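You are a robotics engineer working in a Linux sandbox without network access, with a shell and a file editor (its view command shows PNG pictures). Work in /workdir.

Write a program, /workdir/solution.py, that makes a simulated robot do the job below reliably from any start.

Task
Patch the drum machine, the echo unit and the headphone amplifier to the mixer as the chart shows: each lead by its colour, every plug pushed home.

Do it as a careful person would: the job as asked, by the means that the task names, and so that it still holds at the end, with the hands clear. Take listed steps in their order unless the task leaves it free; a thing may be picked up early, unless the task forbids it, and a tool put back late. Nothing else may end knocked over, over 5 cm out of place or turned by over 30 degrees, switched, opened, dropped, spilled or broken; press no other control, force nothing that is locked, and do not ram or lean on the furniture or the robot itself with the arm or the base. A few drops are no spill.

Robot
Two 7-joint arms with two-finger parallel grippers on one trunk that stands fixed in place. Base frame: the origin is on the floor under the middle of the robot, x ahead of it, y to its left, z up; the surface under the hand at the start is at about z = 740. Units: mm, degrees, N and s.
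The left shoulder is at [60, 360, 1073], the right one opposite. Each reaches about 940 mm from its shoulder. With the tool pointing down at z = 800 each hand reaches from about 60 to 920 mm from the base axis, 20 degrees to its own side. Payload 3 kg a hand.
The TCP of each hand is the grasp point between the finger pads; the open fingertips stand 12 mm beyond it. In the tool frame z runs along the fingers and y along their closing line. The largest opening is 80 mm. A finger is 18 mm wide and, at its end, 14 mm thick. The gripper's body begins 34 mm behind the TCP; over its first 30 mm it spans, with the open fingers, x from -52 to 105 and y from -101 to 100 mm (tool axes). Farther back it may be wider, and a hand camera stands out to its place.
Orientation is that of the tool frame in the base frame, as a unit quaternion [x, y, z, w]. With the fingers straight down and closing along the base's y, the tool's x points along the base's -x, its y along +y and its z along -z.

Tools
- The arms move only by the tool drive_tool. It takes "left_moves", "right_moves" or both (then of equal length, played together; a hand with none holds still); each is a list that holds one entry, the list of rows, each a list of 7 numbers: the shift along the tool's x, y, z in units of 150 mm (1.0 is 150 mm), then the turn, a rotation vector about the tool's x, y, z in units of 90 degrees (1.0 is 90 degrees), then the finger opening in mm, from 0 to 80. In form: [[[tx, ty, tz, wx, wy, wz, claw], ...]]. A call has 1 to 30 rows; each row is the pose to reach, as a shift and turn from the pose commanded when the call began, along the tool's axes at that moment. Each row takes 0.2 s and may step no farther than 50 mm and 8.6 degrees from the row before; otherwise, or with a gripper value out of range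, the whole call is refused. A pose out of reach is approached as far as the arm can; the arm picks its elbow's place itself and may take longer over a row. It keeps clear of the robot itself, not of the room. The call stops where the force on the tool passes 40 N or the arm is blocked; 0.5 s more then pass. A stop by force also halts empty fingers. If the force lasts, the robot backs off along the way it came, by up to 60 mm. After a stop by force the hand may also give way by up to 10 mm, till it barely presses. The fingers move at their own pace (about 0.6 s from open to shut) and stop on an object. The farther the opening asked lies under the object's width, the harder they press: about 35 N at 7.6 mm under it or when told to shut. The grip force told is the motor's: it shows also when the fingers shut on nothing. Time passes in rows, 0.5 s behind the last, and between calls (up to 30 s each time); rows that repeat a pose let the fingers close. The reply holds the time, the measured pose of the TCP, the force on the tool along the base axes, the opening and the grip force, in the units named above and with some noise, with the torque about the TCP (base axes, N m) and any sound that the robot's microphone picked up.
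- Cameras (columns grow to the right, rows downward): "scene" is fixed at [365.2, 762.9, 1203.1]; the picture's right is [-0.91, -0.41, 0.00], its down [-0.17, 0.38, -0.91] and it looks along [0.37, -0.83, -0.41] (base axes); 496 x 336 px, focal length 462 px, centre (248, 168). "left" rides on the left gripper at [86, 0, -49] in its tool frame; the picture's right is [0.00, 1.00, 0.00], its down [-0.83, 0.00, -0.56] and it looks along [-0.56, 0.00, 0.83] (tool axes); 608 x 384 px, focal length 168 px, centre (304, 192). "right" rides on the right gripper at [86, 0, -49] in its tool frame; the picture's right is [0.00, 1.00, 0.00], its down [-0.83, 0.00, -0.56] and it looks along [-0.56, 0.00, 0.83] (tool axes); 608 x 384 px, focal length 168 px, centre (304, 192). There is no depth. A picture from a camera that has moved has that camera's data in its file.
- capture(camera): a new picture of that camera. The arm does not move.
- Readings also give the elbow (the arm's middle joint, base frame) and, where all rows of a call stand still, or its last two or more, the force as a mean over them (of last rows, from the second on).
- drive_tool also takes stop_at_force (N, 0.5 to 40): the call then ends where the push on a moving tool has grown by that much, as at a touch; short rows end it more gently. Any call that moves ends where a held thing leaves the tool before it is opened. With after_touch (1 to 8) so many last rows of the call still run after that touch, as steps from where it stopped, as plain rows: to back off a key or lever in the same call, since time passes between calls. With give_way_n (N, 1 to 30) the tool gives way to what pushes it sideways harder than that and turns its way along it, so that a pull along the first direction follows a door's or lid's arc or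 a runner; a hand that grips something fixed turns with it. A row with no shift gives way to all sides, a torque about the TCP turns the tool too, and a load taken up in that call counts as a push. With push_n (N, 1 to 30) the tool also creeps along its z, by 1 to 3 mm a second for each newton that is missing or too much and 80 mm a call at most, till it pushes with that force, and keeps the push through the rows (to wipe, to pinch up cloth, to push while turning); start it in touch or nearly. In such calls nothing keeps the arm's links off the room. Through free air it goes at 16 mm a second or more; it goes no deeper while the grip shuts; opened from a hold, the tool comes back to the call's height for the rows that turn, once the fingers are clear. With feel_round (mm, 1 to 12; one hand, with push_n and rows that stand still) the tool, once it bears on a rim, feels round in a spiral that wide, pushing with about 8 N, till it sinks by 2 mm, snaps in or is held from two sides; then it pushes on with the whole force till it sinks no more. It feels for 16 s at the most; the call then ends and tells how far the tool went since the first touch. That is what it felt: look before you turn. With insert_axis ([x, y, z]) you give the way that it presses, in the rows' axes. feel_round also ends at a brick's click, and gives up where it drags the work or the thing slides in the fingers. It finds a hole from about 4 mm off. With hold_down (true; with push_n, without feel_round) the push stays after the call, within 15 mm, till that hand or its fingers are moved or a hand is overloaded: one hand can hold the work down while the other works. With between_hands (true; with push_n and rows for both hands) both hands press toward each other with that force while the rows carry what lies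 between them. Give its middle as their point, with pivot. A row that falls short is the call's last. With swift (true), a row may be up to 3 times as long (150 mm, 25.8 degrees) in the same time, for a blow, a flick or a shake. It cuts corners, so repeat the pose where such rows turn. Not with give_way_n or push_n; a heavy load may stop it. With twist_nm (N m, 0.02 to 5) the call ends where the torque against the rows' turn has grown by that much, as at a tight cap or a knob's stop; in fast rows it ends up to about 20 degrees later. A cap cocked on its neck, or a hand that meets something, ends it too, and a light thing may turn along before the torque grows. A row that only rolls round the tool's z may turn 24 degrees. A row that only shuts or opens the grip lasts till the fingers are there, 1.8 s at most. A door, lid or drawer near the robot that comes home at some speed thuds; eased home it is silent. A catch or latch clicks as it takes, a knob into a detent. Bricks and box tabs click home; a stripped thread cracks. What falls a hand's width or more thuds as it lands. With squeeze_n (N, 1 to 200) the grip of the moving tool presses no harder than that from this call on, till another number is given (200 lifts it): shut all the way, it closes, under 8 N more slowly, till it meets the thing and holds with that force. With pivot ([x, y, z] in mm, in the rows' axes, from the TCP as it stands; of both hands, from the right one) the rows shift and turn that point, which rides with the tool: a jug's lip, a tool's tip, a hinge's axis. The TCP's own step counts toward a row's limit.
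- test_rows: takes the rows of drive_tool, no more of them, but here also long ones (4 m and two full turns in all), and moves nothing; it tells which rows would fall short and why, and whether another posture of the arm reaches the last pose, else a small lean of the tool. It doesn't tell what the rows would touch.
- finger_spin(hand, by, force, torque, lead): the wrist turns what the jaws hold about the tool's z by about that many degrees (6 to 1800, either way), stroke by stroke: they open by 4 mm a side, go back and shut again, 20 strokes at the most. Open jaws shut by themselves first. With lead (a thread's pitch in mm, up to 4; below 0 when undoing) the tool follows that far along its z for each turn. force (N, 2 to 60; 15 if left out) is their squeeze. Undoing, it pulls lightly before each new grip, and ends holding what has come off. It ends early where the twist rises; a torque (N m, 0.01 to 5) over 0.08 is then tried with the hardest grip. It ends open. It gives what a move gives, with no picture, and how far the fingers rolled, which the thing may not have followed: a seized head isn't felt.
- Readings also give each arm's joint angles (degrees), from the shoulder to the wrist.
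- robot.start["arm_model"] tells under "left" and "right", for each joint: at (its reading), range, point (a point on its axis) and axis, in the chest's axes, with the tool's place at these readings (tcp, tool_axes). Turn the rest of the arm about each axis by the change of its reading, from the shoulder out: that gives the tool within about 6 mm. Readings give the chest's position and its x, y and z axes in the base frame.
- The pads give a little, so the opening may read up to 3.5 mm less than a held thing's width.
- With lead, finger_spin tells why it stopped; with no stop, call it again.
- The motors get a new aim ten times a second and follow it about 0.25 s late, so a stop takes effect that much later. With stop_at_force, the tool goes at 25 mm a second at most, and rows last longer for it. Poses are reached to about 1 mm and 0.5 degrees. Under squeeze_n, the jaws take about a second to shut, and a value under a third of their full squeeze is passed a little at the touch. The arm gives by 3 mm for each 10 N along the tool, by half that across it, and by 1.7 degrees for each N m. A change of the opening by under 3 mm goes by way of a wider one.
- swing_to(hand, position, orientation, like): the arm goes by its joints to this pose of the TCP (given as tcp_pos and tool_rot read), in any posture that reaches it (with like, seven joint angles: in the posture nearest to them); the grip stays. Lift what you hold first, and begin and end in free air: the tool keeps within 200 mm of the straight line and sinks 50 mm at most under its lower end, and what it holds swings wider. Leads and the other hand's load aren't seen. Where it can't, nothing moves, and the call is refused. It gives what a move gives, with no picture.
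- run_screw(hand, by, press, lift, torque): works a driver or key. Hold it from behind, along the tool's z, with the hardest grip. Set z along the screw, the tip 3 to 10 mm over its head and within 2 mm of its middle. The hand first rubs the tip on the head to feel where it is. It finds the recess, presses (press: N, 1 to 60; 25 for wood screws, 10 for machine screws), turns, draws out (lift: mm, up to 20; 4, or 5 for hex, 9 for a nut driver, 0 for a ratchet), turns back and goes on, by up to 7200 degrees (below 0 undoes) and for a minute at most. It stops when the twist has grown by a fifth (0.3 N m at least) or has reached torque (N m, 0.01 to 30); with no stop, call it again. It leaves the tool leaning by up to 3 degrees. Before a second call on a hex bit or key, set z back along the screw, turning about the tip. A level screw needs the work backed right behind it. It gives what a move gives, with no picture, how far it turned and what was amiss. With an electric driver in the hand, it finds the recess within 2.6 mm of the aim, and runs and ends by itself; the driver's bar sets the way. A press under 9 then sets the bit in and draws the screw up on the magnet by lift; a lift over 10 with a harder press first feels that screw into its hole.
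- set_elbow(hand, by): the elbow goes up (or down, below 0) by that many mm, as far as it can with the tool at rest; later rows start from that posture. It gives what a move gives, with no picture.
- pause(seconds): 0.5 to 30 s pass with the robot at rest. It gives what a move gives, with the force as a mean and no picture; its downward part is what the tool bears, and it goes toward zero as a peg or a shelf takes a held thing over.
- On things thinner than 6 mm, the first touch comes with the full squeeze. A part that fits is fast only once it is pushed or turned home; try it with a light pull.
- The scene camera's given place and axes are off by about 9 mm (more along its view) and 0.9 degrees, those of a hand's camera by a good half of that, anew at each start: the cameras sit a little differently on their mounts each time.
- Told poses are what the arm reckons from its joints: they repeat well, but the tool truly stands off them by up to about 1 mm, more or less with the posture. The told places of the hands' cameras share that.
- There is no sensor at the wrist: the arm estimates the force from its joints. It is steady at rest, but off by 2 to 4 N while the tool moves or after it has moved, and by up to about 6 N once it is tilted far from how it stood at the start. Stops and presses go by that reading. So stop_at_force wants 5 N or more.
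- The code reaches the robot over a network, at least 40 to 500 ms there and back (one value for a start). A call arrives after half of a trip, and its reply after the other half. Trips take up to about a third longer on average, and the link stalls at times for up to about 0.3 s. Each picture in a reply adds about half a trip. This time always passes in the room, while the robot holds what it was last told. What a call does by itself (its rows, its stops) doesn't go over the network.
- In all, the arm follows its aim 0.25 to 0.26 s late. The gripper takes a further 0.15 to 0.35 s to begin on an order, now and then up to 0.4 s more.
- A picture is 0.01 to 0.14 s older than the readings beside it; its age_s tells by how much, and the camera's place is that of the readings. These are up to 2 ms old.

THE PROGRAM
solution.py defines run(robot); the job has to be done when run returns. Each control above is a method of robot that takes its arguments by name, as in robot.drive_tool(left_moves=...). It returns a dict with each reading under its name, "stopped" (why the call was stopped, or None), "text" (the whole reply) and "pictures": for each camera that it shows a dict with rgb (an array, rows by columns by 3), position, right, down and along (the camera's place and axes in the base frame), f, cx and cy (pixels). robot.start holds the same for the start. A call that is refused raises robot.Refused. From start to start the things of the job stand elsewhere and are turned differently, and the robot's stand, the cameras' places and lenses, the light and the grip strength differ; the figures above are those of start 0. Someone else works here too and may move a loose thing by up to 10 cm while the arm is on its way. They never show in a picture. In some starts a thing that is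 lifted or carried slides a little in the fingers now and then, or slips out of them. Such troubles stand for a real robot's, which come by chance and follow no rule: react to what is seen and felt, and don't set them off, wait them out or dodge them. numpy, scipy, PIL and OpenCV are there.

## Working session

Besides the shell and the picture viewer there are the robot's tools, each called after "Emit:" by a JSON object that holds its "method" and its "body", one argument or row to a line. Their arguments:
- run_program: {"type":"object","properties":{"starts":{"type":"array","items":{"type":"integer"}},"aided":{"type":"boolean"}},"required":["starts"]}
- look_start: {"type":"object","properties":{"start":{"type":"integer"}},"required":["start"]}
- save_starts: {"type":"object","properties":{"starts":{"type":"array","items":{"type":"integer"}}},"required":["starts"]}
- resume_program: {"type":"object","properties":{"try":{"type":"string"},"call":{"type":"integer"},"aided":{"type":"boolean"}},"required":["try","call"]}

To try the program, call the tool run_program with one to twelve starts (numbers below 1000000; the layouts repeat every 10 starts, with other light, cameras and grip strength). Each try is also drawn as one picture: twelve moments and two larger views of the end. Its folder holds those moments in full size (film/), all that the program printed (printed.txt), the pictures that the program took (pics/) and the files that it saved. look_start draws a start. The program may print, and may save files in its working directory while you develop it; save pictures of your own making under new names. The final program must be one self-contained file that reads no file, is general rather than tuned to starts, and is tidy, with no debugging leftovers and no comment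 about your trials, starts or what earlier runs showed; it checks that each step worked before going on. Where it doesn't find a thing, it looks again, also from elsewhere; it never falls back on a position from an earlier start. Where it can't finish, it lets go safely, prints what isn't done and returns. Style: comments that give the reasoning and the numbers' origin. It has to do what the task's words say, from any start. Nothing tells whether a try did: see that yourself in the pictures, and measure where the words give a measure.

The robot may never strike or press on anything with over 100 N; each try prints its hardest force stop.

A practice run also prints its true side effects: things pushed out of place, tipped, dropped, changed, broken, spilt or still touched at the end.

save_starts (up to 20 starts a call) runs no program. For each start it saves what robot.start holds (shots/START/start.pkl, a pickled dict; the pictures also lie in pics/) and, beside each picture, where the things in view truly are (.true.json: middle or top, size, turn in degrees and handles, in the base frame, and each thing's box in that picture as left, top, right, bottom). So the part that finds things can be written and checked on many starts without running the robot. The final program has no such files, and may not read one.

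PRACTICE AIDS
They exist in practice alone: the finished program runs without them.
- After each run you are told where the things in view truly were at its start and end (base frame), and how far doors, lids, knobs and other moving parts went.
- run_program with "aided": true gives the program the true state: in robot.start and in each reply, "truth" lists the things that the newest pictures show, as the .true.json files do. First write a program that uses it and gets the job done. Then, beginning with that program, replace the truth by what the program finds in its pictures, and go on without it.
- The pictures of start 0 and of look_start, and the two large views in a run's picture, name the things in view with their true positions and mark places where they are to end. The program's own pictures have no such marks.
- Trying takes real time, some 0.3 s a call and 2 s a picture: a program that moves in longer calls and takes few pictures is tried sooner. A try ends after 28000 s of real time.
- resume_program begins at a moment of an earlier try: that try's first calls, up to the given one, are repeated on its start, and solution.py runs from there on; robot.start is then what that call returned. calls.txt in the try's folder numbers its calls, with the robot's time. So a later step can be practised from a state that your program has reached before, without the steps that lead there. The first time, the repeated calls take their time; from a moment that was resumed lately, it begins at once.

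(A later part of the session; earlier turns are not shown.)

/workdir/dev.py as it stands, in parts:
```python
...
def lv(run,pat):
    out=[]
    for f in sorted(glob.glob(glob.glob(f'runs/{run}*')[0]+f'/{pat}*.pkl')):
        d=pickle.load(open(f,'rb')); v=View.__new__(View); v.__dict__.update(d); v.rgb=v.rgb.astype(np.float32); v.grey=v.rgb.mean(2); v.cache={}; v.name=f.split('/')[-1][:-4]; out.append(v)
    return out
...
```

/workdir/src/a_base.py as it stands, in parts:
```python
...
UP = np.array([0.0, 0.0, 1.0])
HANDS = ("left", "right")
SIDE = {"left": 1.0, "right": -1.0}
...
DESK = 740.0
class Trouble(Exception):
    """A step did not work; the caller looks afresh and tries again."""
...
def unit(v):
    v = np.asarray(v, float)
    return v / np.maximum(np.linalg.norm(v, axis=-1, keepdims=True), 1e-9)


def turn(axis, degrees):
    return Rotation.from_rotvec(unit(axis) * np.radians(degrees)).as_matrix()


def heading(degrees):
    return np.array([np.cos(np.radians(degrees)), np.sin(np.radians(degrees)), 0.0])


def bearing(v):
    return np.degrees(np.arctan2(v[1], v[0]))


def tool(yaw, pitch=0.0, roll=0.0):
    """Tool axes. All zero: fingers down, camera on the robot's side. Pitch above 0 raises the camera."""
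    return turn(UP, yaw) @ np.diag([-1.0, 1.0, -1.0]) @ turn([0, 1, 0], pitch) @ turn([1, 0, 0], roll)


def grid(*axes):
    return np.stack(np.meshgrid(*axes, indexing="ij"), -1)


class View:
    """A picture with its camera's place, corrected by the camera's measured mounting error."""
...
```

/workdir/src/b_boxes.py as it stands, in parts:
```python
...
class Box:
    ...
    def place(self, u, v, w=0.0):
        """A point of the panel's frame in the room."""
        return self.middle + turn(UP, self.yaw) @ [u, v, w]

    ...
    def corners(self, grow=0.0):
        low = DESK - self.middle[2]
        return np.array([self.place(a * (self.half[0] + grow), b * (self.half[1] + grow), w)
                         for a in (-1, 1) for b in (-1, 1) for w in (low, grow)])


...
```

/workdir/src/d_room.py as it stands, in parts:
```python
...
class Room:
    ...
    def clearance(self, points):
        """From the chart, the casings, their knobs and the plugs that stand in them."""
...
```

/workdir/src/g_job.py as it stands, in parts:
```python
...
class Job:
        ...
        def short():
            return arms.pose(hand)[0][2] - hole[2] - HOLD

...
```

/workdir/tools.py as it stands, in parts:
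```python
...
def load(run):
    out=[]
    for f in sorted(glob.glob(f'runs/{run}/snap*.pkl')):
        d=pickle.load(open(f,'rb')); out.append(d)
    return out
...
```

View /workdir/v/a.png

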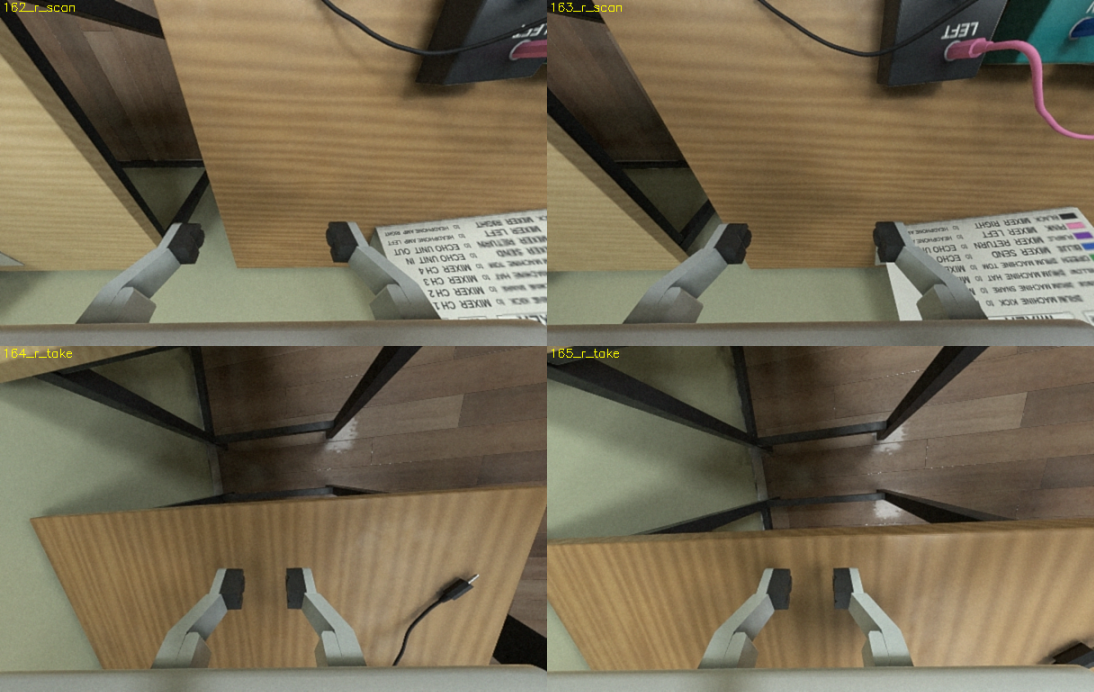

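```bash
cd /workdir; grep -rh "heard" runs/007*/printed.txt | head -3 | cut -c1-300; grep -rh "sank and" runs/0*/printed.txt | awk '{print length($0), $0}' | sort -rn | head -1 | cut -c1-400; python - <<'E'
import pickle,glob
d=pickle.load(open('runs/013_start4/v161_r_left.pkl','rb')); print({k:v for k,v in d['told'].items() if 'right' in k or 'left' not in k})
E
```

```text
14 [ 0.1 -0.3 14. ] [-4.7, -2.6, 10.4] heard: snap
119   push [-3.4 -0.8 -2.8] [0.1, -1.8, -0.5] stopped in row 2 (left hand): it sank and bears again, or is SNAP t=801 c=426
{'stopped': None, 't': 1674.7, 'right_tcp_pos': [602.4, -295.6, 924.0], 'right_tool_rot': [-0.003, 0.981, -0.002, 0.192], 'right_ft_force': [2.5, 1.2, 1.0], 'right_wrist_torque': [0.04, 0.3, -0.25], 'right_grip_width': 20.5, 'right_gripper_force': 0.0, 'right_joint angles': [112.8, -25.9, -110.3, 136.2, -67.0, 24.7, 55.3], 'right_elbow': [195.2, -481.1, 1345.0], 'chest position': [0.2, -0.2, 1073.1], 'chest axes': [[1.0, 0.0, -0.0002], [0.0, 1.0, 0.0001], [0.0002, -0.0001, 1.0]], "right joints allow a turn about the tool's z of": [90.0, -270.0], 'taken': '', 'right_mean force': [1.77, 1.14, -0.19], 'heard': 'snap', 'hardest press of base, trunk or arm so far': '31 N', 'stops so far': 1, 'stopped in row 9 (right hand)': "the force on the tool changed by as much as was asked; the commanded pose now lies on the row's line, as far along as the tool got", 'the right tool went since the first touch': [1.2, -0.2, -12.8], 'stopped in row 2 (right hand)': 'it sank and bears again, or is held from two sides; the commanded pose is now the measured one', 'stopped in row 4 (right hand)': "the force on the tool changed by as much as was asked; the commanded pose now lies on the row's line, as far along as the tool got"}
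```

```bash
cd /workdir; cp -r src src_v1; cat > src/e_arms.py <<'E'


# ---------------------------------------------------------------- the arms

def shoulder(hand):
    return np.array([60.0, 360.0 * SIDE[hand], 1073.0])


def forearm(hand, tcp, axes):
    """The wrist's middle, and the direction from there to the elbow when that is on top.

    From the arm model: the last axis starts 207 mm behind the TCP and 88 mm beside the wrist,
    and the two links are 327 and 393 mm long.
    """
    along = axes[:, 2]
    home = shoulder(hand) - (tcp - 207 * along)
    wrist = tcp - 207 * along + 88 * unit(home - along * (home @ along))
    reach, home = np.linalg.norm(shoulder(hand) - wrist), unit(shoulder(hand) - wrist)
    bend = np.arccos(np.clip((reach ** 2 + 393 ** 2 - 327 ** 2) / (2 * 393 * reach), -1, 1))
    return wrist, home * np.cos(bend) + unit(UP - home * home[2]) * np.sin(bend)


def posture(hand, tcp, axes):
    """The wrist's distance from the shoulder (719 at most) and the last joint's angle (-209 to 119)."""
    wrist, to_elbow = forearm(hand, tcp, axes)
    joint = SIDE[hand] * np.degrees(np.arctan2(to_elbow @ axes[:, 1], to_elbow @ axes[:, 0]))
    return np.linalg.norm(shoulder(hand) - wrist), (joint + 225) % 360 - 225


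def in_reach(hand, tcp, axes):
    reach, joint = posture(hand, tcp, axes)
    return reach < 713 and -194 < joint < 104


def within_reach(hand, tcp, axes):
    """A pose on the way, drawn toward the shoulder and turned off the last joint's stops as far as need be."""
    tcp = np.array(tcp, float)
    for _ in range(200):
        reach, joint = posture(hand, tcp, axes)
        if reach < 712:
            break
        tcp += 4 * unit((shoulder(hand) - tcp) * [1, 1, 0])
    return tcp, axes @ turn(UP, SIDE[hand] * (joint - np.clip(joint, -200, 110)))


def lean_and_yaw(hand, axes, joint):
    """Tool axes as a lean (rotation vector) from straight down, after a yaw that counts turns as the last joint does."""
    lean = unit(np.cross(-UP, axes[:, 2])) * np.arccos(np.clip(-axes[2, 2], -1, 1))
    yaw = bearing(-Rotation.from_rotvec(-lean).apply(axes[:, 0]))
    return np.append(np.degrees(lean), yaw + 360 * np.round((SIDE[hand] * joint - yaw) / 360))


def between(start, end, step):
    """Poses on a straight line from start to end, each given as (place, lean and yaw); a row may turn 8.6 degrees."""
    shift, change = end[0] - start[0], end[1] - start[1]
    count = int(np.ceil(max(np.linalg.norm(shift) / step, np.linalg.norm(change) / 7.5, 1e-6)))
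    poses = []
    for k in np.arange(1, count + 1) / count:
        now = start[1] + k * change
        poses.append((start[0] + k * shift, Rotation.from_rotvec(now[:3], degrees=True).as_matrix() @ tool(now[3])))
    return poses


def finger_points(opening):
    return np.concatenate([grid([-9, 0, 9], s * (opening / 2 + np.array(ys)), [z]).reshape(-1, 3)
                           for s in (-1, 1) for ys, z in (([0, 7, 14], 12), ([0, 16], -4), ([8, 24], -20))])


# The hand's outline in its own axes: palm, the block opposite the camera, the camera, the wrist.
BODY_POINTS = np.concatenate([
    grid([-20, 20], np.linspace(-101, 101, 15), [-35, -60, -90]).reshape(-1, 3),
    grid([-52, -36], [-22, 0, 22], [-43, -80]).reshape(-1, 3),
    [(x, y, z) for y in (-14, 14) for x, z in ((96, -51), (110, -71), (75, -62), (50, -80))],
    [55 * heading(a) - z * UP for a in range(0, 360, 30) for z in (115, 160, 210)]])


def arm_gap(room, hand, tcp, axes, opening):
    """How far hand and forearm stay from the room. The fingers' place is known 2 mm better than the rest."""
    body, fingers = (tcp + points @ axes.T for points in (BODY_POINTS, finger_points(opening)))
    wrist, to_elbow = forearm(hand, tcp, axes)
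    # The forearm is taken as a row of balls 150 mm thick.
    balls = wrist + np.multiply.outer([0, 50, 100, 160], to_elbow)
    return min(room.clearance(body).min(), body[:, 2].min() - DESK, room.clearance(fingers).min() + 2,
               room.clearance(balls).min() - 75)


class Arms:
    """The robot's two arms and hand cameras."""

    def __init__(self, robot):
        self.robot, self.told = robot, dict(robot.start)
        self.opening = dict.fromkeys(HANDS, 80.0)
        self.mounts = dict.fromkeys(HANDS, np.zeros(6))
        self.whites = dict.fromkeys(HANDS, np.ones(3, np.float32))

    def call(self, control, **arguments):
        try:
            reply = getattr(self.robot, control)(**arguments)
        except self.robot.Refused as refusal:
            raise Trouble(f"{control} was refused: {refusal}") from None
        self.told.update(reply)
        return reply

    def pose(self, hand):
        return np.array(self.told[hand + "_tcp_pos"]), Rotation.from_quat(self.told[hand + "_tool_rot"]).as_matrix()

    def joints(self, hand):
        return self.told[hand + "_joint angles"]

    def width(self, hand):
        return self.told[hand + "_grip_width"]

    def look(self, hand):
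        picture = self.call("capture", camera=hand)["pictures"][hand]
        view = View(picture, hand, *self.pose(hand), self.width(hand), self.mounts[hand])
        view.white = self.whites[hand]
        return view

    def rows(self, hand, poses):
        tcp, axes = self.pose(hand)
        return [[[*map(float, (p - tcp) @ axes / 150),
                  *map(float, Rotation.from_matrix(axes.T @ r).as_rotvec(degrees=True) / 90), self.opening[hand]]
                 for p, r in poses]]

    def drive(self, paths, **options):
        """One call that takes each hand through its poses."""
        count = max(map(len, paths.values()))
        moves = {hand + "_moves": self.rows(hand, poses + poses[-1:] * (count - len(poses)))
                 for hand, poses in paths.items()}
        return self.call("drive_tool", **moves, **options)

    def path(self, hand, corners, step):
        tcp, axes = self.pose(hand)
        stops = [(tcp, lean_and_yaw(hand, axes, self.joints(hand)[6]))]
        stops += [(p, lean_and_yaw(hand, r, posture(hand, p, r)[1])) for p, r in corners]
        return [pose for a, b in zip(stops, stops[1:]) for pose in between(a, b, step)]

    def misses(self, hand, tcp, axes):
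        """Whether the tool is more than 10 mm or 8 degrees from that pose."""
        here, now = self.pose(hand)
        return np.linalg.norm(here - tcp) > 10 or np.trace(now.T @ axes) < 2.98

    def follow(self, corners, step=36.0):
        """Take each hand through its list of corner poses; raises Trouble if it is stopped or falls short."""
        paths = {hand: self.path(hand, poses, step) for hand, poses in corners.items()}
        # Up to 22 rows keep a call's whole turn under 180 degrees.
        for first in range(0, max(map(len, paths.values())), 22):
            part = {hand: poses[first:first + 22] for hand, poses in paths.items() if poses[first:]}
            stopped = self.drive(part)["stopped"]
            for hand, poses in part.items():
                # Rows count from the commanded pose, which a push leaves some way from the measured one.
                if not stopped and self.misses(hand, *poses[-1]):
                    stopped = self.drive({hand: self.path(hand, poses[-1:], step)[:22]})["stopped"]
                if stopped or self.misses(hand, *poses[-1]):
                    raise Trouble(stopped or f"the {hand} hand fell short of {poses[-1][0].round()}")

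    def move(self, hand, tcp, axes=None, step=36.0):
        self.follow({hand: [(np.asarray(tcp, float), self.pose(hand)[1] if axes is None else axes)]}, step)

    def settle(self, hand, tcp, axes, within=0.5):
        """Friction in the joints leaves the tool up to a millimetre or two off; nudge it to the place."""
        for _ in range(4):
            if np.linalg.norm(self.pose(hand)[0] - tcp) > within:
                self.move(hand, tcp, axes)

    def swing(self, hand, tcp, axes, like):
        self.call("swing_to", hand=hand, position=list(map(float, tcp)), like=like,
                  orientation=list(map(float, Rotation.from_matrix(axes).as_quat())))

    def feel(self, hand, shift, force, step=2.0):
        """Shift slowly, up to a touch of that force. The stop comes 0.25 s late: at 10 mm/s, some 8 N later."""
        tcp, axes = self.pose(hand)
        count = int(np.clip(np.ceil(np.linalg.norm(shift) / step), 1, 30))
        return self.drive({hand: [(tcp + shift * (k + 1) / count, axes) for k in range(count)]}, stop_at_force=force)

    def grip(self, hand, opening):
        """Set the fingers, and tell how wide they stay."""
        self.opening[hand] = float(opening)
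        for _ in range(3):
            if not self.drive({hand: [self.pose(hand)] * 3})["stopped"]:
                break
        return self.width(hand)
E
python - <<'E'
exec(open('dev.py').read())
# check the yaw count and the joint model against real readings, all saved views
err=[];dy=[]
for run in ('012_start8','013_start4'):
    for v in lv(run,'v'):
        for h in HANDS:
            t=v.told; p=np.array(t[h+'_tcp_pos']); R=Rotation.from_quat(t[h+'_tool_rot']).as_matrix(); q=t[h+'_joint angles']
            if abs(q[2])<25:
                err.append(posture(h,p,R)[1]-q[6]); dy.append(lean_and_yaw(h,R,q[6])[3]-SIDE[h]*q[6])
print(len(err),np.percentile(err,[0,5,50,95,100]),np.percentile(dy,[0,5,50,95,100]))
p=np.array([750,0,850.]); 
for y in (-215,125): print(posture('left',p,tool(y-27)), posture('left',*within_reach('left',p,tool(y-27))), posture('right',*within_reach('right',p,tool(-y+27))))
E
```

```text
457 [-46.    -7.78   0.16   7.45  34.61] [-63.79 -41.83  -7.19  19.76  56.68]
(np.float64(690.4527167717358), np.float64(-214.44718842328217)) (np.float64(690.4527167717358), np.float64(-214.44718842328217)) (np.float64(690.4527167717358), np.float64(-214.44718842328217))
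(np.float64(690.4527167717358), np.float64(125.55281157671777)) (np.float64(690.4527167717358), np.float64(125.55281157671777)) (np.float64(690.4527167717358), np.float64(125.55281157671777))
```

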